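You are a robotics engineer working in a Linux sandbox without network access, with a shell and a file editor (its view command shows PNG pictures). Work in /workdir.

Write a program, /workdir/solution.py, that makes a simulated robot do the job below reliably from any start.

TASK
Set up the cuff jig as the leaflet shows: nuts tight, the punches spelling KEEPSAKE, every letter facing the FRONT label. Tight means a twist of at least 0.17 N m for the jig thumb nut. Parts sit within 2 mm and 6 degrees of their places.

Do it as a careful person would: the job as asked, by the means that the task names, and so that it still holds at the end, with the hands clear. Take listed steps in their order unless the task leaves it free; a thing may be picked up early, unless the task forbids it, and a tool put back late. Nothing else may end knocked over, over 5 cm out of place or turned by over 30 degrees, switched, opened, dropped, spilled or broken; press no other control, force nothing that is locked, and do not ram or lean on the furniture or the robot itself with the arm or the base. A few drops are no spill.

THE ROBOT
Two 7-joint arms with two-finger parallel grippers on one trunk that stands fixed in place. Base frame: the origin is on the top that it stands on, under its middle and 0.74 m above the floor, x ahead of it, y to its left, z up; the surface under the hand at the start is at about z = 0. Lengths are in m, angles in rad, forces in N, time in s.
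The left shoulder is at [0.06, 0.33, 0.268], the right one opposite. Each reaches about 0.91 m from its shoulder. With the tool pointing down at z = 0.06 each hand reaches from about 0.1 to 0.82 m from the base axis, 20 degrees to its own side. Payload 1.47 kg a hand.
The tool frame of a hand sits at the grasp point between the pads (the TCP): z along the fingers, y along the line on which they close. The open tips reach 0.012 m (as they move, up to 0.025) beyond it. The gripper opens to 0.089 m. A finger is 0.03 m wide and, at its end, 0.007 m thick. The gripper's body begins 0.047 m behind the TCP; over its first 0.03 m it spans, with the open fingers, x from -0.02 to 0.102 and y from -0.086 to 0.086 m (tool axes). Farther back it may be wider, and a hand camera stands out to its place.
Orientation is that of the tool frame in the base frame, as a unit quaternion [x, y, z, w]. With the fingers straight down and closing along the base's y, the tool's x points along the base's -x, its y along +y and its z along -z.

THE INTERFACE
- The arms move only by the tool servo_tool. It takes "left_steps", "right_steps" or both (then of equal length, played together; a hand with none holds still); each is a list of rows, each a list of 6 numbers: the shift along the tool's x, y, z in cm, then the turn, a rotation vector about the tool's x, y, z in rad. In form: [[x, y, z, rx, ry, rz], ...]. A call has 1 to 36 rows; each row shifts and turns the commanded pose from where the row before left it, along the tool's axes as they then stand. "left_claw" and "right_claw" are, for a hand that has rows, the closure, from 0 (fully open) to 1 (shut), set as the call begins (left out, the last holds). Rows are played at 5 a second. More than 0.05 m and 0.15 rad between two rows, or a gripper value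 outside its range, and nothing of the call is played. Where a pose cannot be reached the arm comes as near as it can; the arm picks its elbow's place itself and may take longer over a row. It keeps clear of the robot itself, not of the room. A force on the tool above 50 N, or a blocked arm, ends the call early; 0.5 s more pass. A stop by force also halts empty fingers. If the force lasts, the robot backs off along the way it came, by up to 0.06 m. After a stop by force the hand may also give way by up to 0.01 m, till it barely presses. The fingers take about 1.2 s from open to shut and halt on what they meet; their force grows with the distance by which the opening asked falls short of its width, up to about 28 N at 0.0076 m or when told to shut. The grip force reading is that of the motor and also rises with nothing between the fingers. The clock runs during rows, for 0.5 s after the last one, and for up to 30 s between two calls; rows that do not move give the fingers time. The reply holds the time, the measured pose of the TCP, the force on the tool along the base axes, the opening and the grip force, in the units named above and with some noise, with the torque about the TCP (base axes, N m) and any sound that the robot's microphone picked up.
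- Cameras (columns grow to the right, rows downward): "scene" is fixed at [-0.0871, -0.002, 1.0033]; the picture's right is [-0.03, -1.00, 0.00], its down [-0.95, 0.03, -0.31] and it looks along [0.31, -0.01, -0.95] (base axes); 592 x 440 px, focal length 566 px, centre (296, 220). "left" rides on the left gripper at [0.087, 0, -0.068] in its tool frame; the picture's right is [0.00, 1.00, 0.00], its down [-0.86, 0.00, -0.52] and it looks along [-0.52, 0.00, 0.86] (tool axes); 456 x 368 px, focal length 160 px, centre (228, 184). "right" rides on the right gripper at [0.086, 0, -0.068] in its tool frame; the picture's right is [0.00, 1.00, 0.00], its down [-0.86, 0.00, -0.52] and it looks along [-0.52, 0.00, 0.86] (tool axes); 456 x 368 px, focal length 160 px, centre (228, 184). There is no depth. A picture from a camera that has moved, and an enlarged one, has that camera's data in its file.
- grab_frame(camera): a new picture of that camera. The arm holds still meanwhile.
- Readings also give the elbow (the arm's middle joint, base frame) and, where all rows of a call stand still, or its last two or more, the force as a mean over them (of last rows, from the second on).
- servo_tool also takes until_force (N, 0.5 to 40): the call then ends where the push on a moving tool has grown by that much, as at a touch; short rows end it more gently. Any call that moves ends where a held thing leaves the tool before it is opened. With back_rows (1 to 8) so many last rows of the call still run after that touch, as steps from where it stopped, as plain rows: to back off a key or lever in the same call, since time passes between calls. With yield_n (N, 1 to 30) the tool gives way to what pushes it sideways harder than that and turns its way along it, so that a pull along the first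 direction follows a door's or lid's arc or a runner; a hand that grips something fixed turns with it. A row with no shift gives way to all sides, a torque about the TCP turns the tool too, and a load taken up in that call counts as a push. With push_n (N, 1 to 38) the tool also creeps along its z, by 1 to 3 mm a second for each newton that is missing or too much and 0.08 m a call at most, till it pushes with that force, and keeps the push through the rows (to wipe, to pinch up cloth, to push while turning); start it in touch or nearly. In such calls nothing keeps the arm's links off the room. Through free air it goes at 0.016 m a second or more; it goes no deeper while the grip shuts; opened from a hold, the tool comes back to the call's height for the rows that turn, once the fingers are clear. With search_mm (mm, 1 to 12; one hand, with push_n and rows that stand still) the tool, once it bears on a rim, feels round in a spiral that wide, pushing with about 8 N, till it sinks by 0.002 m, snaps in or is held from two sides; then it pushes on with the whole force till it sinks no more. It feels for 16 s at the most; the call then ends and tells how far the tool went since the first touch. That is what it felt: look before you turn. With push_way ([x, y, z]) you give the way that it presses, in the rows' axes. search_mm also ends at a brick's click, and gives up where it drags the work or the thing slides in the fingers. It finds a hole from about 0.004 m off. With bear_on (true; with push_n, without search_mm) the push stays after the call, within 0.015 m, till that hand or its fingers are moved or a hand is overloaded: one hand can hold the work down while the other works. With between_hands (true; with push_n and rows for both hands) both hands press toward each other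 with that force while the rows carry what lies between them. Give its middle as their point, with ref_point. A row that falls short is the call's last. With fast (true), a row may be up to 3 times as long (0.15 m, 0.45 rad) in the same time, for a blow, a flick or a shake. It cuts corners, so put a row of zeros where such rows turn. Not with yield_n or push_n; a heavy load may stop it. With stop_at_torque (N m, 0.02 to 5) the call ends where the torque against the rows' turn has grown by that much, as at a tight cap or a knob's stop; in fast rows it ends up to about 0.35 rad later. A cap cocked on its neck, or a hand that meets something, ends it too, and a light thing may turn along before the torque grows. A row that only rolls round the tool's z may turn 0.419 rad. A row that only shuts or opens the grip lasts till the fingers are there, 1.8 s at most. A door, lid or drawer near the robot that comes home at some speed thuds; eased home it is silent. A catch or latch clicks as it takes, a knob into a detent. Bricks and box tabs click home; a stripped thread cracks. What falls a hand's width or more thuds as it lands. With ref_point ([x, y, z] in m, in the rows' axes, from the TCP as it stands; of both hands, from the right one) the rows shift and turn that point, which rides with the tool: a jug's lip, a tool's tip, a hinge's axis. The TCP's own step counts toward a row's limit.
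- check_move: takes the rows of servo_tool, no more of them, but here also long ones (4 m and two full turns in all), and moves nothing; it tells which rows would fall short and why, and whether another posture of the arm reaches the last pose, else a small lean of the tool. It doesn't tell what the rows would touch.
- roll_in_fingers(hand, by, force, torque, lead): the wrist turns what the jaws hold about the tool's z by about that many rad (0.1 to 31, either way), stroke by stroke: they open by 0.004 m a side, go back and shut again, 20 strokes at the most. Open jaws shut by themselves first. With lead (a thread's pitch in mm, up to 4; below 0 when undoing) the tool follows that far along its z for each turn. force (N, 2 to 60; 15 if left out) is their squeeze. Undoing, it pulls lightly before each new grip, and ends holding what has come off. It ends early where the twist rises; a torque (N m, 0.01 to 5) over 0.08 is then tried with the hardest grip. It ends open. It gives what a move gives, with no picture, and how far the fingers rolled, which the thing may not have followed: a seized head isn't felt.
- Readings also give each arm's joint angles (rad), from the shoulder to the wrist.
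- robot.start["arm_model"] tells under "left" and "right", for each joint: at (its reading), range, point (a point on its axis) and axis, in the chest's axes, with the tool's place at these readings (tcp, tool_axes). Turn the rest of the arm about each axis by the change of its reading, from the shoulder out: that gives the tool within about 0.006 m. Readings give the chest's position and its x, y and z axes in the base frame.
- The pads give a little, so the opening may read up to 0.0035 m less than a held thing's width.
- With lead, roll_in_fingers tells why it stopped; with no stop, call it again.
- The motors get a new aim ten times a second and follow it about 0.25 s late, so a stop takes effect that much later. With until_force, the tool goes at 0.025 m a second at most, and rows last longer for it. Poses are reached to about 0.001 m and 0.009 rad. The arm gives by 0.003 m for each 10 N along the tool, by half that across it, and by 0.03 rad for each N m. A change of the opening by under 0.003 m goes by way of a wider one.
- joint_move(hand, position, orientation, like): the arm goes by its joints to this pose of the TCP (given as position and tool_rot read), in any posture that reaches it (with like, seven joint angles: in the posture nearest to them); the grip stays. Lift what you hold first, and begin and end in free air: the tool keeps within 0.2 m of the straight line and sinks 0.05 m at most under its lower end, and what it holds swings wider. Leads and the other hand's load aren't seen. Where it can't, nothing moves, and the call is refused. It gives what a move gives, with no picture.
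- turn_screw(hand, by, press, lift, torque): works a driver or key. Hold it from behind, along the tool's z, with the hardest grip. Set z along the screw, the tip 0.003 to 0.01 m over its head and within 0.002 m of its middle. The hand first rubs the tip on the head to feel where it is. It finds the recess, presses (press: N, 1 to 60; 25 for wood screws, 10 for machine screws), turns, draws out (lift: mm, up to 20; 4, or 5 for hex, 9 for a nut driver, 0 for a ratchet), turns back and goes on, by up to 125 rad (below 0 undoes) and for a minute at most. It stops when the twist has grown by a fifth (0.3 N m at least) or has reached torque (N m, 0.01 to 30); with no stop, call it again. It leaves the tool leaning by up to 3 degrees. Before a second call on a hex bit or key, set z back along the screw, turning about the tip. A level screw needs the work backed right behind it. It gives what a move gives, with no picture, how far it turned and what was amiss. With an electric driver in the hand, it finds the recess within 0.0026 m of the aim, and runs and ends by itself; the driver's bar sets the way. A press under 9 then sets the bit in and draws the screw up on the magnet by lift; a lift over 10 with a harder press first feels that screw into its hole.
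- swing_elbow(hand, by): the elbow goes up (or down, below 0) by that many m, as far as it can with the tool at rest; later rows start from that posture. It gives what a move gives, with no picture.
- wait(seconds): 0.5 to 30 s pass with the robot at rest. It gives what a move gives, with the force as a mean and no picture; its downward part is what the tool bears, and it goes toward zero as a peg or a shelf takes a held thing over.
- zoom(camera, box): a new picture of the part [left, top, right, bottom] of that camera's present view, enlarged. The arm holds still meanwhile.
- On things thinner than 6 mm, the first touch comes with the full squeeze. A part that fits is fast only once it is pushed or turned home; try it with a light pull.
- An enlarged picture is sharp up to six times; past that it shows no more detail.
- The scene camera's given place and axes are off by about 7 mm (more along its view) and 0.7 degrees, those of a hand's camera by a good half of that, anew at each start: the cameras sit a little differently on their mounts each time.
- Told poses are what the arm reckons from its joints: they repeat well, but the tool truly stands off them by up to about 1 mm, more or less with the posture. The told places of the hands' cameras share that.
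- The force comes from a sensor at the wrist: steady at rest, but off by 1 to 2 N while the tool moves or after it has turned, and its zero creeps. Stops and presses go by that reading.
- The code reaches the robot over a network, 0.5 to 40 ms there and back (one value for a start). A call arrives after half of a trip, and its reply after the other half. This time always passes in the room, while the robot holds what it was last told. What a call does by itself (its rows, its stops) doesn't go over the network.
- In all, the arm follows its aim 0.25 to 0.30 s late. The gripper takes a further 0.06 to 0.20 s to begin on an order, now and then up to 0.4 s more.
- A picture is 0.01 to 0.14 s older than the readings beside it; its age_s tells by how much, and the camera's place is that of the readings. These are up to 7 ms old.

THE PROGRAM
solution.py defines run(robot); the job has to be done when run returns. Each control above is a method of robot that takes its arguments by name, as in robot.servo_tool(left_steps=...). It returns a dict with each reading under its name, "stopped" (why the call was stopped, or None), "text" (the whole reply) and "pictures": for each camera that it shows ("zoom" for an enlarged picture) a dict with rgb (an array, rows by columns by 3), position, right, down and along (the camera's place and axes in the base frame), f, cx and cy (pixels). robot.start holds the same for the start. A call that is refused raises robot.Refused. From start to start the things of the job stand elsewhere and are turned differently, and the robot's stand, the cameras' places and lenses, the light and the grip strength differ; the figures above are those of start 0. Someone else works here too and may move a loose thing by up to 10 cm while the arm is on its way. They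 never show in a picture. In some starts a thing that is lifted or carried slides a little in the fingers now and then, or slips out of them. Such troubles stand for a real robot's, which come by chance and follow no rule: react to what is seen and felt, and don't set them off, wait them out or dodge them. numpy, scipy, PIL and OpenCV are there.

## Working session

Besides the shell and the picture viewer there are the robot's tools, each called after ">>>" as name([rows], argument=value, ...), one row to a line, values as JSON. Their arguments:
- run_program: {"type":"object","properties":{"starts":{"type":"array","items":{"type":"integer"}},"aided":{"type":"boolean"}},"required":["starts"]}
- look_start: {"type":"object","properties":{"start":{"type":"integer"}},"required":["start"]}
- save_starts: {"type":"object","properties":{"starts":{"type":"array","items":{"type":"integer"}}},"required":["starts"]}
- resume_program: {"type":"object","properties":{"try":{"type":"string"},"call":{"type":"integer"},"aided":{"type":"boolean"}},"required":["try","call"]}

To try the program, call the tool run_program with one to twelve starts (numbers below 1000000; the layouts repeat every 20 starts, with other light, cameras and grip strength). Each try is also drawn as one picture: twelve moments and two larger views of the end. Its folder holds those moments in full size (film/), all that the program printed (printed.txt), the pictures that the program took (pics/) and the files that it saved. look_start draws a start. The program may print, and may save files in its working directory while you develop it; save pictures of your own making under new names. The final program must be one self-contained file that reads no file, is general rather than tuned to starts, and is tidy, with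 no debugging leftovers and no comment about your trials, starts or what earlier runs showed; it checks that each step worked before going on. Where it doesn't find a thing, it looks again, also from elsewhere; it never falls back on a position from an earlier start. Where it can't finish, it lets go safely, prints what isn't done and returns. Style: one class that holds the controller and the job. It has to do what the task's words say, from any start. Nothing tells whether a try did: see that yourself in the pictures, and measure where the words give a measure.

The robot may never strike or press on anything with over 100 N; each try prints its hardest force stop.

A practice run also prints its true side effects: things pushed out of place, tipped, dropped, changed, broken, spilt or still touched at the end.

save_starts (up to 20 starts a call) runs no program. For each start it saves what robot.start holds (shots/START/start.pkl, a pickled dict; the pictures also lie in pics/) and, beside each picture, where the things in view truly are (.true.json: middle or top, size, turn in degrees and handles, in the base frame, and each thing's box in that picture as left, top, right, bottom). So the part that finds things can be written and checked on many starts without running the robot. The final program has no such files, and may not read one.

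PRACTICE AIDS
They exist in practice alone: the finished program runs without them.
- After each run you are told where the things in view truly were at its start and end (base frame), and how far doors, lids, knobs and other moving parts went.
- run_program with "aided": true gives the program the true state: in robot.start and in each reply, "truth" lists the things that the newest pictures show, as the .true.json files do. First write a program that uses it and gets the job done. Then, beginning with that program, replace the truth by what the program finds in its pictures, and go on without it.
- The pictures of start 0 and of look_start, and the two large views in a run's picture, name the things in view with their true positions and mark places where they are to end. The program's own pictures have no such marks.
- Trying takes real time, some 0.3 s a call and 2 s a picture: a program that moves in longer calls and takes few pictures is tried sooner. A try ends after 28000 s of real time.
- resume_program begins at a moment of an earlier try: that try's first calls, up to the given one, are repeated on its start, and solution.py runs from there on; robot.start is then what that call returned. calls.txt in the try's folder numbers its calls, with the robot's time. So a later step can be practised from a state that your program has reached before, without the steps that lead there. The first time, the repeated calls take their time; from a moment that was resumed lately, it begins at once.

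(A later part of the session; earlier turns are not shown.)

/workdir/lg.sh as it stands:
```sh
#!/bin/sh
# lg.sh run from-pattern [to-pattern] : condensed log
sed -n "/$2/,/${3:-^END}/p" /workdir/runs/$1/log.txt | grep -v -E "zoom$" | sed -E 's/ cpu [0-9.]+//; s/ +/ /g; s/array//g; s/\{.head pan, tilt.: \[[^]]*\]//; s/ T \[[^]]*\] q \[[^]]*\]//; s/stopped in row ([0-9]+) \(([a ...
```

```bash
cd /workdir; ./lg.sh 043_start146 'calibrate' | grep -v -E ' joint r |^>> locate|recognise (jig|left|right|guide|rack)' | cut -c1-170 | head -150
```

```text
 calibrate -> None [0.18, 0.19, 0.14, 0.18, 0.2, 0.19, 0.2, 0.67, 0.67, 0.67, 0.43, 0.4, 0.27, 0.27] [-4.9 -5. -0.1] ERR [0.3 0.1 9.8] tilt 0/0.0
>> survey call 16
 find_front -> None 
 read_rack -> None ['S', 'E', 'K', 'A', 'E', 'P', 'E', 'K', 0.88, 0.92, 0.96, 0.87, 0.87, 0.89] ['K', 'E', 'E', 'P', 'S', 'A', 'K', 'E']
 . 38 servo r t 72.5 [229.9 95.9 210.4 8.3 -0.1 0.1] w 88.8 F [0.2, 0.4, 0.1] 
 . 45 servo r t 87.5 [ 391.8 -341.3 204.8 -62.1 -0.1 0.1] w 88.8 F [0.9, 0.1, -0.1] 
 recognise blank -> [ 335.3 -119.5 31.1 -0.1 -0.1 -90.2] [0.98, 0.98, 0.98, 0.98, 0.98, 0.98, 0.98, 0.98, 0.98] ERR [ 0.3 0.5 10.1] tilt 0/0.1
>> mount blank call 75
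 plan blank -> ('grasp', ([ 0., -0., 18., -180., 0., 0.]), 'jig', ([ 0., 0., 28., 0., 0., 0.])) 
 . 77 servo r t 162.2 [ 335.4 -119.2 81.2 89.8 0.3 -0. ] w 24.7 F [1.1, 0.3, 0.3] 
 . 78 servo r t 163.0 [ 335.5 -119.2 81.2 89.8 -0.2 0. ] w 24.7 F [0.2, -0.2, 0.1] 
 track blank -> [ 335.5 -119.4 31.2 -0.1 -0.1 -90.2] [1.0] ERR [ 0.5 0.6 10.2] tilt 0/0.1
 . 81 servo r t 164.1 [ 335.2 -120.5 71.4 89.8 -0.2 0. ] w 24.7 F [-0.3, -0.1, 0.1] 
 . 82 servo r t 164.8 [ 335.2 -118.5 71.4 89.8 0.3 -0. ] w 24.7 F [0.4, 0.0, 0.0] 
 settle -> None [-0.3 0.8 -0.2 -0.2 0. 0. ]
 . 83 servo r t 166.6 [ 335.2 -119.4 47.5 89.8 0.3 -0. ] w 24.7 F [-0.2, 0.0, -0.1] 
 . 84 servo r t 168.4 [ 335.2 -119.4 47.5 89.8 0.3 -0. ] w 0.0 F [-0.3, -0.2, 0.5] 
 . 85 servo r t 169.5 [ 335.3 -119.3 47.9 89.8 0.3 -0. ] w 24.7 F [-0.3, 0.4, 1.7] 
 . 86 servo r t 170.7 [ 335.2 -119.4 83.3 89.8 0.3 -0. ] w 24.7 F [0.3, -0.3, 0.6] 
 pick blank -> False 
 . 87 servo r t 172.4 [ 335.2 -119.3 83. 89.8 0.3 -0. ] w 88.8 F [0.1, 0.0, 0.0] 
 . 88 servo r t 173.2 [ 334.9 -119.7 91.1 89.8 0.3 -0. ] w 88.8 F [0.1, 0.0, 0.2] 
 recognise blank -> [ 344.9 -119.2 31.1 -0.1 -0. -93.4] [0.92, 0.92, 0.92, 0.92, 0.92, 0.92, 0.92, 0.92, 0.92, 0.92] ERR [-0.1 -0.2 10.1] tilt 0/0.1
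 seated blank -> False [ -1.1 144.8 -15.2 -0. -0.1 -3.2]
>> mount blank call 100
 plan blank -> ('grasp', ([ -0., 0., 18., 0., 180., 0.]), 'jig', ([ 0., 0., 28., 0., 0., 180.])) 
 . 102 servo r t 201.2 [ 345.1 -119.1 81.1 -93.6 -0.2 0. ] w 24.7 F [0.2, -0.3, 0.2] 
 . 103 servo r t 202.0 [ 345.1 -119.1 81.1 -93.1 -0.2 0.1] w 24.7 F [-0.1, 0.3, 0.1] 
 track blank -> [ 345. -119.1 31.1 -0.1 -0. -93.4] [1.0] ERR [ 0. -0.1 10.1] tilt 0/0.1
 . 106 servo r t 203.1 [ 344.7 -119.2 70.9 -93.6 0.2 -0.1] w 24.7 F [-0.1, -0.5, -0.1] 
 settle -> None [-0.3 -0.1 -0.6 0.3 0.1 -0.3]
 . 107 servo r t 204.9 [ 345.6 -119.2 47.9 -93.1 -0.2 -0.1] w 24.7 F [0.0, 0.1, 0.2] 
 . 108 servo r t 206.8 [ 345.6 -119.2 47.9 -93.1 -0.2 0. ] w 0.0 F [0.0, -0.1, 0.3] 
 . 109 servo r t 208.2 [ 345.5 -119.2 47.8 -93.1 -0.2 -0.1] w 24.7 F [-0.1, 0.1, 0.1] 
 . 110 servo r t 209.4 [ 345.3 -119.5 83. -93.1 -0.2 0. ] w 24.7 F [0.2, 0.2, -0.1] 
 pick blank -> False 
 . 111 servo r t 211.1 [ 345.5 -119.3 83.1 -93.1 -0.2 0. ] w 88.8 F [0.2, 0.3, 0.2] 
 . 112 servo r t 211.9 [ 345.3 -119.3 91.6 -93.1 -0.2 0. ] w 88.8 F [-0.5, 0.1, -0.4] 
 recognise blank -> [ 345.1 -119.2 31. -0. -0. -93.4] [0.98, 0.98, 0.98, 0.98, 0.97, 0.97, 0.98, 0.98, 0.98, 0.98, 0.98] ERR [ 0.1 -0.2 10. ] tilt 0/0.0
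 seated blank -> False [ -1. 144.7 -15.3 0. -0. -3.2]
>> mount blank call 124
 plan blank -> ('grasp', ([ 20., -0., 18., -180., 0., 0.]), 'jig', ([ 0., 0., 28., 0., 0., 180.])) 
 . 126 servo r t 245.6 [ 343.8 -139. 87.7 86.6 -0.1 0.1] w 24.7 F [-0.4, 0.1, -0.2] 
 . 127 servo r t 246.6 [ 344. -139.2 81.3 86.6 -0.1 0.2] w 24.7 F [0.3, 0.4, 0.5] 
 track blank -> [ 345.4 -118.7 31.1 -0. -0. -93.5] [1.0] ERR [ 0.4 0.3 10.1] tilt 0/0.0
 . 130 servo r t 247.7 [ 344.3 -138.8 71.7 86.6 0.3 -0.5] w 24.7 F [0.1, -0.2, 0.5] 
 settle -> None [ 0.1 -0.1 0.1 -0.3 -0.5 0.1]
 . 131 servo r t 249.6 [ 344.3 -139.4 48. 86.6 -0.1 0.1] w 24.7 F [0.0, 0.1, 0.1] 
 . 132 servo r t 251.4 [ 344.1 -139.4 47.8 86.3 -0.1 0.1] w 0.0 F [0.0, -0.2, -0.3] 
 . 133 servo r t 252.8 [ 344.1 -139.5 47.8 86.3 -0.1 0.1] w 24.7 F [-0.1, -0.2, -0.7] 
 . 134 servo r t 253.9 [ 344.1 -139.1 82.7 86.3 -0.2 0.1] w 24.7 F [-0.2, 0.1, -0.5] 
 pick blank -> False 
 . 135 servo r t 255.5 [ 344.3 -139.4 82.8 86.3 -0.1 0.1] w 88.8 F [-0.3, 0.0, -0.1] 
 . 136 servo r t 256.3 [ 344.7 -139.4 91.3 86.3 -0.2 0.1] w 88.8 F [-0.3, 0.2, -0.1] 
 recognise blank -> [ 346.4 -119.1 31.1 -0. -0. -92.1] [0.98, 0.98, 0.98, 0.98, 0.98, 0.98, 0.98, 0.98, 0.64, 0.98, 0.98] ERR [ 0.4 -0.1 10.1] tilt 0/0.1
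 seated blank -> False [ -1.2 146.2 -15.2 0. -0. -2. ]
>> mount blank call 148
 plan blank -> ('grasp', ([ -20., -0., 18., -180., 0., 0.]), 'jig', ([ 0., 0., 28., 0., 0., 0.])) 
 . 150 servo r t 287.7 [347.4 -99.1 89.9 88.1 0.2 0.1] w 24.7 F [-0.5, -0.2, -0.1] 
 . 151 servo r t 288.6 [347.1 -99.2 80.6 87.6 -0.3 0.2] w 24.7 F [0.3, 0.3, 0.1] 
 track blank -> [ 346.2 -119.2 31.2 -0. -0. -92.2] [1.0] ERR [ 0.2 -0.2 10.2] tilt 0/0.1
 . 154 servo r t 289.7 [346.9 -98.8 72.2 88.1 0.2 -0.2] w 24.7 F [0.4, -0.2, 0.1] 
 settle -> None [-0. 0.4 0.6 -0.1 -0.2 0.2]
 . 155 servo r t 291.7 [346.7 -99.9 47.5 88.1 0.2 -0.3] w 24.7 F [0.0, -0.1, 0.1] 
 . 156 servo r t 293.4 [346.7 -99.9 47.5 87.5 0.2 -0.3] w 0.0 F [-0.1, 0.4, 0.3] 
 . 157 servo r t 294.6 [ 346.6 -100. 47.4 87.5 0.2 -0.3] w 24.7 F [0.1, 0.0, 0.3] 
 . 158 servo r t 295.8 [ 346.2 -100.2 82.3 87.6 0.1 -0.4] w 24.7 F [-0.2, 0.0, -0.2] 
 pick blank -> False 
 . 159 servo r t 297.5 [346.7 -99.9 82.8 87.6 0.2 -0. ] w 88.8 F [-0.1, -0.3, 0.0] 
 . 160 servo r t 298.3 [ 346.6 -100. 91.3 87.6 0.2 -0. ] w 88.8 F [-0.4, 0.2, -0.2] 
 recognise blank -> [ 343.4 -118.4 31.2 -0. -0. -89.6] [0.97, 0.96, 0.96, 0.97, 0.97, 0.96, 0.97, 0.71, 0.65, 0.96, 0.96] ERR [ 0.4 0.6 10.2] tilt 0/0.0
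 seated blank -> False [ -1.7 143.3 -15.1 0. -0. 0.6]
>> mount blank call 172
 plan blank -> ('grasp', ([ 20., 0., 18., 0., 180., 0.]), 'jig', ([ 0., 0., 28., 0., 0., 180.])) 
 . 174 servo r t 326.7 [ 344. -138.4 81. -89.7 -0.2 -0. ] w 24.7 F [0.1, -0.1, 0.2] 
 . 175 servo r t 327.4 [ 342.9 -138.5 80.8 -89.7 -0.2 -0. ] w 24.7 F [0.1, 0.1, -0.3] 
 track blank -> [ 343.5 -118.4 31.2 -0. -0. -89.6] [1.0] ERR [ 0.5 0.6 10.2] tilt 0/0.0
 . 178 servo r t 328.5 [ 343.9 -138.4 72. -89. 0.2 -0.1] w 24.7 F [0.2, 0.1, 0.2] 
 settle -> None [ 0.2 -0. 0.3 0.3 0.1 0.5]
 . 179 servo r t 330.5 [ 344.2 -138.4 47.3 -89.6 -0.2 -0. ] w 24.7 F [0.0, -0.3, 0.1] 
 . 180 servo r t 332.5 [ 343.9 -138.2 48.1 -90.1 -0.2 0. ] w 0.0 F [0.2, 0.1, -0.1] 
 . 181 servo r t 333.6 [ 343.9 -138.2 48. -90.1 -0.2 0. ] w 24.7 F [0.3, -0.2, 0.1] 
 . 182 servo r t 334.8 [ 343.7 -138.2 82.9 -90.1 -0.2 0. ] w 24.7 F [-0.3, 0.0, 0.0] 
 pick blank -> False 
 . 183 servo r t 336.5 [ 343.8 -138.1 82.8 -90.1 -0.2 0. ] w 88.8 F [-0.1, -0.2, 0.2] 
 . 184 servo r t 337.3 [ 343.5 -138.4 91.8 -90.1 -0.2 0. ] w 88.8 F [-0.2, 0.0, -0.2] 
 recognise blank -> [ 343.3 -118.4 31.1 -0. -0. -89.6] [0.97, 0.97, 0.97, 0.97, 0.97, 0.97, 0.97, 0.97, 0.97, 0.97, 0.97] ERR [ 0.3 0.6 10.1] tilt 0/0.0
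 seated blank -> False [ -1.9 143.3 -15.2 0. -0. 0.6]
>> mount blank call 196
 plan blank -> ('grasp', ([-20., 0., 18., 0., 180., 0.]), 'jig', ([ 0., 0., 28., 0., 0., 0.])) 
 . 198 servo r t 367.9 [342.9 -98.5 80.9 -89.5 -0.1 -0.1] w 25.2 F [-0.2, -0.2, 0.0] 
 . 199 servo r t 368.7 [342.9 -98.5 80.9 -89.5 -0.1 -0.1] w 25.2 F [0.1, 0.0, 0.3] 
 track blank -> [ 343.4 -118.7 31.1 -0. -0. -89.6] [0.96] ERR [ 0.4 0.3 10.1] tilt 0/0.0
 . 202 servo r t 369.8 [343.7 -98.3 72.2 -89.5 -0.1 -0.2] w 25.2 F [-0.2, -0.2, 0.0] 
 settle -> None [ 0.5 0.4 0.6 -0. 0.2 0. ]
 . 203 servo r t 371.7 [343.1 -99. 46.8 -89.6 -0.1 0.2] w 25.2 F [0.0, 0.1, 0.0] 
 . 204 servo r t 373.7 [343.1 -98.9 46.9 -89.6 -0.1 0.2] w 0.0 F [-0.2, 0.3, 0.4] 
 . 205 servo r t 374.9 [342.9 -99.2 47.4 -89.6 -0.1 0.2] w 24.7 F [-0.1, 0.1, 0.4] 
 . 206 servo r t 376.0 [342.8 -99.4 82.4 -89.5 -0. 0.3] w 24.7 F [0.1, 0.1, 0.0] 
 pick blank -> False 
 . 207 servo r t 377.6 [342.8 -99.4 82.4 -89.5 -0.1 0.2] w 88.8 F [0.5, 0.3, -0.1] 
 . 208 servo r t 378.4 [342.5 -99.6 93.7 -89.5 -0. 0.3] w 88.8 F [0.0, 0.1, 0.1] 
 recognise blank -> [ 347.9 -117.7 31.1 0. 0. -92.2] [0.96, 0.96, 0.96, 0.96, 0.96, 0.96, 0.96, 0.94, 0.94, 0.96, 0.95] ERR [ 0.9 0.3 10.1] tilt 0/0.0
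 seated blank -> False [ -2.5 147.7 -15.2 0. 0. -2. ]
>> mount blank call 220
 plan blank -> ('grasp', ([ 0., -0., 18., -180., 0., 0.]), 'jig', ([ 0., 0., 28., 0., 0., 0.])) 
 . 222 servo r t 413.2 [ 348. -117.7 87.6 87.6 -0.2 0.2] w 24.7 F [0.1, 0.4, -0.4] 
 . 223 servo r t 414.2 [ 347.8 -117.5 80.8 88.1 0.2 0.1] w 24.7 F [-0.2, -0.2, 0.5] 
 track blank -> [ 347.8 -117.4 31.1 0. 0. -92.2] [1.0] ERR [ 0.8 0.6 10.1] tilt 0/0.0
 . 226 servo r t 415.3 [ 347.8 -117.4 72.8 87.6 -0.3 -0.4] w 24.7 F [0.2, 0.1, 0.3] 
 . 227 servo r t 416.0 [ 347.3 -117.5 70.9 88.1 -0.2 0.2] w 24.7 F [-0.1, 0.3, 0.1] 
 settle -> None [-0.5 -0.1 -0.7 0.2 0.2 0.2]
 . 228 servo r t 417.8 [ 347.9 -118.3 47.2 88.1 0.2 0.1] w 24.7 F [0.2, -0.1, -0.1] 
 . 229 servo r t 419.8 [ 348.1 -117.2 47.1 87.6 0.3 0.2] w 0.0 F [0.4, -0.3, -0.1] 
 . 230 servo r t 420.9 [ 348.1 -117.3 47.1 87.6 0.3 0.2] w 24.7 F [0.4, 0.1, -0.3] 
 . 231 servo r t 422.1 [ 348.5 -117.8 82.9 87.6 0.3 0.2] w 24.7 F [0.2, -0.2, -0.2] 
 pick blank -> False 
 . 232 servo r t 423.8 [ 348.2 -118. 82.6 87.6 0.3 0.2] w 88.8 F [0.3, -0.1, -0.2] 
 . 233 servo r t 424.6 [ 347.9 -118.2 91.2 87.6 0.3 0.2] w 88.8 F [0.2, -0.1, -0.2] 
 recognise blank -> [ 354.2 -117.5 31. -0. -0. -97.8] [0.95, 0.95, 0.96, 0.95, 0.95, 0.95, 0.95, 0.96, 0.95, 0.95] ERR [ 0.2 0.5 10. ] tilt 0/0.0
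 seated blank -> False [ -2.8 154.1 -15.3 -0. -0. -7.6]
>> mount blank call 245
 plan blank -> ('grasp', ([-20., 0., 18., 0., 180., 0.]), 'jig', ([ 0., 0., 28., 0., 0., 0.])) 
 . 247 servo r t 453.2 [356.9 -97.7 80.8 -98. -0.2 0. ] w 24.7 F [0.1, 0.0, 0.0] 
 . 248 servo r t 454.0 [356.8 -98.2 81.1 -97.5 0.2 -0.1] w 24.7 F [0.3, 0.2, 0.1] 
 track blank -> [ 354.1 -117.9 31.1 -0. -0. -97.8] [1.0] ERR [ 0.1 0.1 10.1] tilt 0/0.0
 . 251 servo r t 455.1 [357. -97.1 71.6 -98. -0.2 0. ] w 24.7 F [-0.4, -0.1, -0.2] 
 settle -> None [ 0.1 0.9 0.1 -0.1 0. -0.2]
 . 252 servo r t 457.0 [357.1 -98. 48.1 -98. -0.2 0. ] w 24.7 F [-0.3, -0.3, -0.1] 
 . 253 servo r t 458.8 [357.2 -97.9 48.1 -97.5 -0.2 0. ] w 0.0 F [-0.3, -0.1, -0.3] 
 . 254 servo r t 460.2 [357.2 -97.9 48. -97.5 -0.2 0. ] w 24.7 F [-0.2, 0.0, -0.2] 
 . 255 servo r t 461.3 [356.7 -98.7 82.6 -97.5 -0.2 0.1] w 24.7 F [-0.1, -0.1, -0.5] 
 pick blank -> False 
 . 256 servo r t 463.1 [357. -98.6 82.9 -97.5 -0.2 0.1] w 88.8 F [-0.1, -0.1, -0.3] 
 . 257 servo r t 463.9 [356.3 -97.8 91.3 -97.5 -0.1 0.1] w 88.8 F [0.0, -0.3, -0.6] 
 recognise blank -> [ 354.2 -117.3 31.1 -0. -0. -97.8] [0.96, 0.96, 0.96, 0.96, 0.96, 0.96, 0.96, 0.96, 0.96, 0.96, 0.96] ERR [ 0.2 0.7 10.1] tilt 0/0.0
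 seated blank -> False [ -2.8 154. -15.2 -0. -0. -7.6]
>> mount blank call 269
 plan blank -> ('grasp', ([ -5.3, 0. , 19.8, 0. , 165. , 0. ]), 'jig', ([ 0., 0., 28., 0., 0., 0.])) 
 . 271 servo r t 495.8 [ 354.8 -112.1 83. -97.9 -15. -0.1] w 25.2 F [-0.1, -0.3, 0.0] 
 . 272 servo r t 496.6 [ 354.8 -112.1 83. -97.9 -15. -0.1] w 25.2 F [0.0, 0.1, 0.0] 
 track blank -> [ 354.6 -116. 31.1 -0. -0. -97.8] [0.9] ERR [ 0.6 2. 10.1] tilt 0/0.0
 . 275 servo r t 497.7 [ 356.1 -110.4 73.3 -97.4 -15. 0.3] w 25.2 F [-0.1, 0.4, -0.3] 
 settle -> None [ 0.7 0.3 -0. 0. -0.3 0.5]
 . 276 servo r t 499.5 [ 354.9 -110.9 49.1 -97.8 -14.9 -0.2] w 25.2 F [-0.2, -0.1, 0.0] 
 . 277 servo r t 501.4 [ 355. -110.9 49.1 -98.3 -15. -0.2] w 16.1 F [0.2, -0.3, 0.1] 
 pick blank -> True 
 . 278 servo r t 502.2 [ 354.9 -110.8 56.6 -98.2 -15. -0.2] w 16.1 F [-0.1, 0.0, -0.7] 
 . 279 servo r t 505.6 [ 200.1 -114.8 118.7 -90.2 -15. 0.2] w 16.1 F [0.2, 0.1, -0.1] 
 . 280 servo r t 507.7 [ 200.3 -114.5 81.9 -90.4 -15. 0.2] w 16.1 F [-0.2, -0.2, -1.0] 
```

```bash
cd /workdir && cat src/b_vis.py
```

```text
# ---------------------------------------------------------------- pictures

DIRECTIONS = 12


def make_shot(picture, tool, mount, opening, grey):
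    """A picture with its camera's pose, the log of its balanced colours and the hand's outline."""
    rgb = cv2.GaussianBlur(np.float32(picture["rgb"] / grey), (0, 0), 0.8)
    shot = Record(rgb=rgb, log=np.log(rgb + 12), tool=tool, camera=tool @ mount, opening=opening,
                  f=picture["f"], centre=np.array([picture["cx"], picture["cy"]]) - 0.5, maps={})
    shot.clear = np.pad(np.ones(rgb.shape[:2], np.uint8)[3:-3, 3:-3], 3)
    for box in hand_boxes(opening)[:7]:
        mask(shot, corners_of(box + [[-1, 1], [0, 0], [0, 1]]))
    return shot


def mask(shot, points):
    """Mark what lies behind points that ride with the tool as hidden; returns the shot."""
    if len(points):
        outline = project(shot, placed(shot.tool, points))
        cv2.fillConvexPoly(shot.clear, cv2.convexHull(np.int32(outline.clip(-9999, 9999))), 0)
    return shot


def project(shot, points):
    seen = (points - shot.camera[:3, 3]) @ shot.camera[:3, :3]
    return shot.f * seen[..., :2] / seen[..., 2:].clip(5) + shot.centre


def rays(shot, pixels):
    flat = (pixels - shot.centre) / shot.f
    return unit(np.concatenate([flat, np.ones_like(flat[..., :1])], -1) @ shot.camera[:3, :3].T)


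def on_level(shot, pixels, height):
    eye, ray = shot.camera[:3, 3], rays(shot, pixels)
    return eye + ray * (height - eye[2]) / ray[..., 2:].clip(max=-0.05)


def cell(shot, pixels):
    """Row and column indices; what lies outside the picture gets its border."""
    rows, columns = shot.clear.shape
    index = np.rint(pixels).clip(0, [columns - 1, rows - 1]).astype(int)
    return index[..., 1], index[..., 0]


def sample(image, pixels):
    return cv2.remap(image, np.float32(pixels), None, cv2.INTER_LINEAR, borderMode=cv2.BORDER_REPLICATE)


def in_sight(shot, points, scene):
    """Which points are in the picture and hidden neither by the hand nor by a (shape, pose)."""
    return (shot.clear[cell(shot, project(shot, points))] > 0) & ~screened(points, shot.camera[:3, 3], scene)


def ramp(value, low, high):
    return ((value - low) / (high - low)).clip(0, 1)


def colour_map(shot, colour):
    """How well each pixel suits a material, from 0 to 1."""
    if colour not in shot.maps:
        red, green, blue = np.moveaxis(shot.log, -1, 0)
        warm, yellow = red - green, green - blue
        if colour == "dark":
            size = int(26 * shot.f / shot.camera[2, 3]) | 1
            disc = cv2.getStructuringElement(cv2.MORPH_RECT, (size, size))
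            darker = ramp(cv2.morphologyEx(red.copy(), cv2.MORPH_BLACKHAT, disc), 0.1, 0.4)
            sheen = ramp(blue - red, 0.05, 0.14) * ramp(shot.rgb[..., 2], 160, 120)
            fit = np.maximum(darker, sheen) * ramp(warm, -0.3, -0.2)
        else:
            glare = ramp(shot.rgb[..., 1] / max(shot.rgb[..., 1].max(), 170), 0.7, 0.85)
            fit = {"steel": ramp(abs(red - blue), 0.45, 0.3),
                   "wood": ramp(yellow, 0.15, 0.3) * ramp(warm, 0.45, 0.35),
                   "blue": ramp(warm, -0.15, -0.35),
                   "brass": ramp(yellow - warm, 0.3, 0.5) * ramp(warm, -0.2, -0.1),
                   "copper": np.maximum(ramp(warm - yellow / 2, 0.04, 0.14) * ramp(yellow, -0.05, 0.05), 0.7 * glare),
                   }[colour]
        shot.maps[colour] = fit * shot.clear
    return shot.maps[colour]


def edge_map(shot):
    """For each direction, how near each pixel is to an edge that runs that way."""
    if "edges" not in shot.maps:
        smooth = cv2.GaussianBlur(shot.log, (0, 0), 0.7) * 1000
        dx, dy = (cv2.Sobel(smooth, -1, i, 1 - i, scale=1 / 8) for i in (1, 0))
        size = np.hypot(dx, dy)
        floor = max(16, 2.5 * np.median(size.max(2)))
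        edge = cv2.Canny(np.int16(dx), np.int16(dy), floor, 2 * floor, L2gradient=True) > 0
        angle = np.arctan2((2 * dx * dy).sum(2), (dx * dx - dy * dy).sum(2)) / 2 + np.pi / 2
        layers = []
        for way in np.arange(DIRECTIONS) * np.pi / DIRECTIONS:
            match = edge & (abs(np.sin(angle - way)) < 0.28)
            layers.append(cv2.distanceTransform(np.uint8(~match), cv2.DIST_L2, 3))
        shot.maps["edges"] = 1 / (1 + (np.array(layers) / max(2, 0.8 * shot.f / shot.camera[2, 3])) ** 2)
    return shot.maps["edges"]


def outline_of(shape):
    """Few edge samples of a shape's main body, each with the normals of its two faces."""
    rows = []
    for a, b in edges_of(shape.boxes[0]) if len(shape.boxes) else []:
        normals = [axis * np.sign(a - shape.boxes[0].mean(1)) for axis in np.eye(3)[a == b]]
        if norm(b - a) > 5:
            rows += [np.r_[row, *normals] for row in line(a, b, np.sqrt(norm(b - a)) * 1.3)]
    for x, radius, low, high in shape.rounds if shape is NUT else []:
        for z, side in ((low, -1), (high, 1)):
            rows += [np.r_[row, UP * side, row[4], -row[3], 0] for row in circle(x, radius, z)[::2]]
    return np.array(rows)


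def bright_tip(poses, shots):
    """How plainly a bare steel tip stands out from a dark shaft, for a stack of punch poses."""
    points, fit, count = placed(poses, np.outer([-31, -21, -5, 15], UP)), 0, 0.1
    for shot in shots:
        where = cell(shot, project(shot, points))
        tone, seen = shot.log[where], shot.clear[where][:, 0]
        fit = fit + seen * ramp(tone[:, 0].min(1) - tone[:, 1:].max((1, 2)), 0.1, 0.6)
        count = count + seen
    return fit / count


def tint(shape, poses, shots):
    """Colour fit along the middle of a shape, less that on its worse side, for a stack of poses."""
    size = np.ptp(shape.bounds, axis=1)
    middle = shape.boxes[0].mean(1) if len(shape.boxes) else np.zeros(3)
    core = placed(poses, middle + np.outer(np.linspace(-0.4, 0.4, 7), np.diag(size)[size.argmax()]))
    fit, count = 0, 1
    for shot in shots:
        aside = unit(np.cross(core[:, -1] - core[:, 0], core[:, 3] - shot.camera[:3, 3])) * (0.7 * size[1] + 3)
        where = cell(shot, project(shot, core + np.multiply.outer([0, -1, 1], aside[:, None])))
        fit = fit + colour_map(shot, shape.colour)[where].sum(-1)
        count = count + shot.clear[where].sum(-1)
    inside, *beside = fit / count
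    fit = inside if shape is JIG else (inside - 0.5 * np.max(beside, 0)).clip(0)
    if shape is PUNCH:
        return np.where(poses[:, 2, 2] > UPRIGHT, fit, 0.7 * fit + 0.3 * bright_tip(poses, shots))
    return fit


def coppery(pose, shot):
    """The share of a blank at this pose that shows copper's own colour rather than glare."""
    red, green, blue = shot.log[cell(shot, project(shot, placed(pose, line([-75, 0, 1], [75, 0, 1])[:, :3])))].T
    return np.mean((red - green - (green - blue) / 2 > 0.07) & (green - blue > 0.1))


def rate(shape, poses, shots):
    """Rough agreement of a stack of poses with the pictures, from 0 to 1."""
    rows = outline_of(shape)
    fit, count = 0, 0
    for shot in shots:
        seen = inv(shot.camera) @ poses
        points = placed(seen, rows[:, :3])
        way, first, second = (rows[:, i:i + 3] @ seen[:, :3, :3].swapaxes(1, 2) for i in (3, 6, 9))
        first, second = (first * points).sum(-1) < 0, (second * points).sum(-1) < 0
        weight = (first ^ second) + 0.4 * (first & second)
        flat = points[..., :2] / points[..., 2:].clip(5)
        way = way[..., :2] - flat * way[..., 2:]
        layer = np.rint(np.arctan2(way[..., 1], way[..., 0]) / np.pi * DIRECTIONS).astype(int) % DIRECTIONS
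        where = cell(shot, flat * shot.f + shot.centre)
        fit = fit + (weight * np.where(shot.clear[where], edge_map(shot)[(layer, *where)], 0.35)).sum(1)
        count = count + weight.sum(1)
    return fit / count * (0.5 + 0.5 * tint(shape, poses, shots))


def segments(shot, colour):
    """End pixels of the straight edges that border on a material."""
    found = [np.zeros((0, 2, 2))]
    for channel in (0, 2):
        image = np.uint8(ramp(shot.log[..., channel], 2.8, 5.6) * 255)
        lines = cv2.createLineSegmentDetector(quant=1.0).detect(image)[0]
        if lines is not None:
            found.append(lines.reshape(-1, 2, 2))
    ends = np.concatenate(found)
    near = cv2.dilate(colour_map(shot, colour), np.ones((7, 7)))
    ends = ends[near[cell(shot, ends.mean(1))] > 0.4]
    return ends[np.argsort(-norm(ends[:, 1] - ends[:, 0], axis=1))[:120]]


def edge_guesses(shape, shots, floor):
    """Poses that put a long edge of a boxy shape on a straight edge in the pictures."""
    size = np.ptp(shape.boxes[0], axis=1)
    found = [(shot, segments(shot, shape.colour)) for shot in shots]
    lines = [on_level(shot, ends, floor + size.min()) for shot, ends in found]
    for (one, ends), (other, others) in combinations(found, 2):
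        eye, ray, sight = one.camera[:3, 3], rays(one, ends), rays(other, others)
        normal = unit(np.cross(sight[:, 0], sight[:, 1]))
        depth = (normal @ (other.camera[:3, 3] - eye))[:, None, None] / (np.einsum("jk,iek->jie", normal, ray) + 1e-9)
        points = eye + depth[..., None] * ray
        miss = norm(project(other, points.mean(2)) - others.mean(1)[:, None], axis=-1)
        lines.append(points[miss < 0.4 * norm(others[:, 1] - others[:, 0], axis=1)[:, None]])
    lines = np.concatenate(lines)
    share = norm(lines[:, 1] - lines[:, 0], axis=1) / size.max()
    sound = (share > 0.3) & (share < 1.2) & (abs(lines[..., 2] - floor - 55) < 70).all(1)
    lines = lines[sound][np.argsort(abs(share[sound] - 1))[:250]]
    lines = np.concatenate([lines, lines[:, ::-1]])
    if not len(lines):
        return np.zeros((0, 4, 4))
    rails = [edge for edge in edges_of(shape.boxes[0]) if norm(edge[1] - edge[0]) > size.max() - 1]
    rails = np.array([rails[0], rails[0][::-1]] if shape is PUNCH else rails)
    rolls = range(0, 360, 15) if size[1] < 1.5 * size.min() else (-20, 0, 20) if shape is BLANK else [0]
    rolls = frame(turn=np.outer(rolls, [1, 0, 0]))
    mates = (rolls[:, None] @ inv(along(rails[:, 0], rails[:, 1]))).reshape(-1, 4, 4)
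    return (along(lines[:, 0], lines[:, 1])[:, None] @ mates).reshape(-1, 4, 4)


def blob_guesses(shape, shots, floor):
    """Poses of a small round shape, at any lean and height, behind each patch of its colour."""
    leans = [lean * np.array([np.cos(a), np.sin(a), 0]) for lean in (45, 90, 135) for a in np.arange(12) * np.pi / 6]
    turns, places = frame(turn=leans + [[0, 0, 0], [180, 0, 0]]), [np.zeros((0, 3))]
    for shot in shots:
        patches = np.uint8(colour_map(shot, shape.colour) > 0.5)
        _, _, stats, middles = cv2.connectedComponentsWithStats(patches)
        area = stats[1:, cv2.CC_STAT_AREA] * (shot.camera[2, 3] / shot.f) ** 2
        for height in range(0, 80, 7) if len(shots) > 1 else [9]:
            places.append(on_level(shot, middles[1:][(area > 80) & (area < 1800)], floor + height))
    return (frame(np.vstack(places))[:, None] @ turns).reshape(-1, 4, 4)


def distinct(poses, scores, count, distance, angle):
    """Indices of the best poses that differ from each other."""
    order, kept = np.argsort(-scores), []
    while len(order) and len(kept) < count:
        kept.append(order[0])
        shift, turn = apart(poses[order[0]], poses[order])
        order = order[(shift > distance) | (turn > angle)]
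    return kept


def nudged(poses, steps, axes):
    """Poses shifted, and turned about their own origins, by steps given in the axes."""
    moved = frame(turn=steps[..., 3:] @ axes.T) @ poses
    moved[..., :3, 3] = poses[..., :3, 3] + steps[..., :3] @ axes.T
    return moved


def climb(shape, poses, shots, spread, axes=np.eye(3), tries=40, rounds=5):
    """Improve each pose by ever smaller random steps; returns poses and their scores."""
    random, rows = np.random.default_rng(0), np.arange(len(poses))
    for scale in 0.65 ** np.arange(rounds):
        steps = random.normal(size=(len(poses), tries, 6)) * spread * scale
        steps *= random.random(steps.shape) < 0.6
        steps[:, 0] = 0
        tried = nudged(poses[:, None], steps, axes)
        scores = rate(shape, tried.reshape(-1, 4, 4), shots).reshape(-1, tries)
        poses = tried[rows, scores.argmax(1)]
    return poses, scores.max(1)


def measure(shot, shape, pose, reach, scene=()):
    """Look across each visible edge of a shape, about reach mm far, for the edge in the picture."""
    eye = shot.camera[:3, 3]
    rows, own_eye = [shape.edges], placed(inv(pose), [eye])[0]
    for x, radius, low, high in shape.rounds:
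        towards = own_eye[:2] - [x, 0]
        for side in SIDES:
            angle = np.arctan2(towards[1], towards[0]) + side * np.arccos(min(radius / norm(towards), 1))
            foot = [x + radius * np.cos(angle), radius * np.sin(angle)]
            rows.append(line(foot + [low], foot + [high]))
    rows = np.vstack(rows)
    points, way = placed(pose, rows[:, :3]), rows[:, 3:] @ pose[:3, :3].T
    visible = in_sight(shot, points, [(shape, pose), *scene])
    visible &= norm(np.cross(unit(points - eye), way), axis=1) > 0.25
    points, way = points[visible], way[visible]
    if not len(points):
        return Record(points=points, normals=points, offsets=np.zeros(0), found=np.zeros(0, bool))
    pixels = project(shot, points)
    run = unit(project(shot, points + 0.1 * way) - pixels)
    across = run[:, ::-1] * [-1, 1]
    size = (points - eye) @ shot.camera[:3, 2] / shot.f
    width = max(reach / np.median(size), 1.5)
    steps = np.arange(-int(2.5 * width) - 2, int(2.5 * width) + 3)
    comb = pixels[:, None] + across[:, None] * steps[:, None]
    profile = np.mean([sample(shot.rgb, comb + k * run[:, None]) for k in range(-2, 3)], 0)
    slope, steps = norm(profile[:, 2:] - profile[:, :-2], axis=2), steps[2:-2]
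    left, here, right = slope[:, :-2], slope[:, 1:-1], slope[:, 2:]
    peak = (here >= left) & (here > right) & (here > 4 + 0.04 * profile[:, 2:-2].mean(2))
    best = np.arange(len(points)), (peak * np.sqrt(here) * np.exp(-0.5 * (steps / width) ** 2)).argmax(1)
    fine = 0.5 * (left - right)[best] / (left - 2 * here + right)[best].clip(max=-1e-6)
    normals = np.c_[across, -(across * (pixels - shot.centre)).sum(1) / shot.f] @ shot.camera[:3, :3].T
    return Record(points=points, normals=normals, offsets=(steps[best[1]] + fine.clip(-1, 1)) * size, found=peak[best])


def leverage(edges, origin, axes):
    """How a small shift and turn about the origin moves each measured edge."""
    return np.c_[edges.normals @ axes, np.radians(np.cross(edges.points - origin, edges.normals)) @ axes]


def robust_step(slopes, offsets, reach, leeway, so_far):
    """Least squares that discounts stray edges and keeps the total step near its leeway."""
    step, stiffness = np.zeros(len(so_far)), (max(reach, 0.6) / np.asarray(leeway, float)) ** 2
    for scale in np.geomspace(1, 0.35, 8) * reach:
        weight = 1 / (1 + ((offsets - slopes @ step) / scale) ** 2)
        step = np.linalg.solve(slopes.T @ (slopes * weight[:, None]) + np.diag(stiffness),
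                               slopes.T @ (weight * offsets) - stiffness * so_far)
    return step


def fit(members, pose, shots, leeway=(9, 9, 9, 9, 9, 9), axes=np.eye(3), scene=(), reach=2.0, anchor=None):
    """Fit a rigid group of (shape, pose in the group); returns its pose and the share of edges met.

    The leeway counts from the anchor, or else from the pose at which the fit begins.
    """
    anchor = pose if anchor is None else anchor
    total = np.r_[(pose - anchor)[:3, 3] @ axes, turn_of(pose @ inv(anchor)) @ axes]
    for reach in np.geomspace(reach, 0.4, 6):
        group = [(shape, pose @ place) for shape, place in members]
        edges = [measure(shot, *member, reach, [*group, *scene]) for shot in shots for member in group]
        found = np.concatenate([e.found for e in edges])
        slopes = np.vstack([leverage(e, pose[:3, 3], axes) for e in edges])[found]
        offsets = np.concatenate([e.offsets for e in edges])[found]
        step = robust_step(slopes, offsets, reach, leeway, total)
        pose, total = nudged(pose, step, axes), total + step
    return pose, np.sum(abs(offsets - slopes @ step) < 0.5) / max(len(found), 25)


def detect(shape, shots, floor, allowed=None, count=12):
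    """The likeliest rough poses of a shape anywhere in the pictures, best first, with scores."""
    poses = (blob_guesses if shape is NUT else edge_guesses)(shape, shots, floor)
    tints = tint(shape, poses, shots)
    poses = poses[np.argsort(-tints)[:min(12000, np.sum(tints > 0.25))]]
    poses = poses[allowed(poses)] if allowed and len(poses) else poses
    if not len(poses):
        return poses, np.zeros(0)
    scores = np.concatenate([rate(shape, poses[i:i + 2000], shots) for i in range(0, len(poses), 2000)])
    turn = np.degrees(3 / np.ptp(shape.bounds))
    spread = np.array([2, 2, 2, turn, turn, turn]) * ([1, 1, 0.5, 0, 0, 1] if len(shots) == 1 else 1)
    poses, scores = climb(shape, poses[distinct(poses, scores, 40, 3, 20)], shots, spread)
    scores = scores * allowed(poses) if allowed else scores
    best = [i for i in distinct(poses, scores, count, 3, 20) if scores[i] > 0.2]
    return poses[best], scores[best]


def fit_mount(shots, guesses, scene=()):
    """The camera's true place on the hand and the jig's pose, from views of the jig and the fingers."""
    corners = corners_of(JIG.boxes[0])
    wanted = [project(shot, placed(guess, corners)) for shot, guess in zip(shots, guesses)]

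    def adopt(x):
        mount = nudged(MOUNT, x[:6], np.eye(3))
        for shot in shots:
            shot.camera = shot.tool @ mount
        return mount, nudged(guesses[0], x[6:], np.eye(3))

    def misses(x):
        points = placed(adopt(x)[1], corners)
        return np.r_[np.ravel([project(shot, points) for shot in shots]) - np.ravel(wanted), x / leeway]

    leeway = np.array([4, 4, 4, 0.7, 0.7, 0.7, 20, 20, 20, 0.15, 0.15, 5])
    total = least_squares(misses, np.zeros(12)).x
    for reach in np.geomspace(2, 0.4, 10):
        (mount, jig), slopes, offsets = adopt(total), [], []
        for shot in shots:
            on_jig = measure(shot, JIG, jig, reach, [(shape, jig @ place) for shape, place in scene])
            whole = Record(**{**vars(shot), "clear": np.pad(np.ones_like(shot.clear)[3:-3, 3:-3], 3)})
            on_hand = measure(whole, finger_shape(shot.opening), shot.tool, 1.5 * reach)
            for edges, moves in ((on_jig, 1), (on_hand, 0)):
                slopes.append(np.c_[-leverage(edges, shot.camera[:3, 3], shot.tool[:3, :3]),
                                    moves * leverage(edges, jig[:3, 3], np.eye(3))][edges.found])
                offsets.append(edges.offsets[edges.found])
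        total += robust_step(np.vstack(slopes), np.concatenate(offsets), reach, leeway, total)
    return adopt(total)


def patch(shot, pose, half_x, half_y):
    """Brightness of a flat piece of surface seen square on, at 4 pixels a mm."""
    x, y = np.meshgrid(np.arange(-half_x, half_x + 0.1, 0.25), np.arange(half_y, -half_y - 0.1, -0.25))
    return sample(shot.rgb, project(shot, placed(pose, np.dstack([x, y, 0 * x])))).mean(2)


def chamfer_evidence(pose, shots):
    """Above zero if close pictures show the slots' chamfers on the +z side of a bar, below if on its -z."""
    evidence = 0
    for shot, side in product(shots, SIDES):
        face = pose @ frame(turn=[90 - 90 * side, 0, 0])
        offset = shot.camera[:3, 3] - face[:3, 3]
        if unit(offset) @ face[:3, 2] > 0.42 and norm(offset) < 0.35 * shot.f:
            edges = measure(shot, CHAMFERS, face, 0.3)
            evidence += side * np.sum((edges.found & (abs(edges.offsets) < 0.5)) - 0.5)
    return evidence


def glyph(strokes):
    image = np.zeros((35, 35), np.uint8)
    lines = [np.int32((np.reshape(stroke, (-1, 2)) * [4, -4] + 17) * 16) for stroke in strokes]
    return cv2.GaussianBlur(np.float32(cv2.polylines(image, lines, False, 255, 4, cv2.LINE_AA, 4)), (0, 0), 1.5)


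GLYPHS = {
    "K": glyph([(-2, -2.8, -2, 2.8), (2, 2.8, -1.2, 0, 2.3, -2.8)]),
    "E": glyph([(1.9, 2.75, -1.6, 2.75, -1.6, -2.75, 1.9, -2.75), (-1.6, 0.1, 1.6, 0.1)]),
    "P": glyph([(-1.7, -2.8, -1.7, 2.75, 1, 2.75, 2.1, 1.9, 2.1, 0.6, 1, -0.3, -1.7, -0.3)]),
    "S": glyph([(1.6, 2.5, 0, 2.9, -1.5, 2.3, -1.7, 1, 0, 0.1, 1.8, -0.9, 1.6, -2.3, 0, -2.9, -1.8, -2.4)]),
    "A": glyph([(-2.5, -2.8, 0, 2.8, 2.5, -2.8), (-1.7, -1.5, 1.7, -1.5)])}
LETTER_FACES = np.array([frame([0, 0, 35]), frame([0, -5, 25.8], [90, 0, 0]) @ np.diag([1.15, 1.15, 1, 1])])


def lettering(pose, shots, scene=()):
    """For each letter, the evidence that it is on a punch's head and on its -y side, and its best match."""
    evidence, best = np.zeros((2, len(GLYPHS)))
    for shot, face in product(shots, pose @ LETTER_FACES):
        facing = unit(shot.camera[:3, 3] - face[:3, 3]) @ face[:3, 2]
        if facing > 0.2 and in_sight(shot, placed(face, square(0, 1.5, 1.5, 0)), scene).all():
            seen = patch(shot, face, 5.25, 5.25)
            match = np.array([cv2.matchTemplate(seen, g, cv2.TM_CCOEFF_NORMED).max() for g in GLYPHS.values()])
            match *= ramp(seen[6:-6, 6:-6].std(), 1.5, 4)
            evidence, best = evidence + (match - 0.5).clip(0), np.maximum(best, match)
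    return dict(zip(GLYPHS, zip(evidence, best)))


def read_punch(pose, shots, scene=()):
    """A punch's letter, or None if in doubt, and its pose turned so that the lettered side is its -y."""
    readings = [(*found, letter, turned) for turned in pose @ QUARTER_TURNS
                for letter, found in lettering(turned, shots, scene).items()]
    (evidence, match, letter, turned), rival = sorted(readings, key=lambda reading: -reading[0])[:2]
    return letter if match > 0.7 and evidence > rival[0] + 0.12 else None, turned


def fit_held(part, expected, shots, scene):
    """The pose of a part in the fingers, where it may have slid down or, less likely, pivoted.

    The camera lies in the plane of the pads, so mainly letters and edges across that plane tell.
    """
    axes, members, leeway = shots[0].tool[:3, :3], [(part.shape, np.eye(4))], (0.8, 0.1, 0.8, 0.1, 1.2, 0.2)
    down = unit(axes[2, 1] * axes[:, 1] - UP)

    def merit(pose):
        evidence = 25 * min(lettering(pose, shots, scene)[part.letter][0], 0.22) if part.letter else 0
        for shot in shots:
            edges = measure(shot, part.shape, pose, 0.4, scene)
            telling = ramp(norm(edges.normals @ axes[:, ::2], axis=1), 0.05, 0.5)
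            evidence += telling @ (edges.found * ramp(abs(edges.offsets), 0.8, 0.3) - 0.4)
        shift = (pose - expected)[:3, 3]
        drop = max(shift @ down, 0)
        return evidence - 0.1 * drop - 1.5 * norm(np.r_[shift - drop * down, apart(pose, expected)[1]])

    def best(guesses):
        poses = [fit(members, pose, shots, leeway, axes, scene, 1, anchor)[0] for pose, anchor in guesses]
        return max(poses, key=merit)

    others, scores = climb(part.shape, np.array([expected] * 24), shots, np.array([6, 0, 6, 0, 8, 0]), axes)
    pose = best([(frame(drop * down) @ expected, None) for drop in range(0, 25, 2)]
                + list(product(others[distinct(others, scores, 4, 1.5, 3)], [None, expected])))
    nearby = [(frame(shift * axis) @ pose, None) for shift in (-2, 2) for axis in axes.T[::2]]
    return max(pose, best(nearby), key=merit)
```

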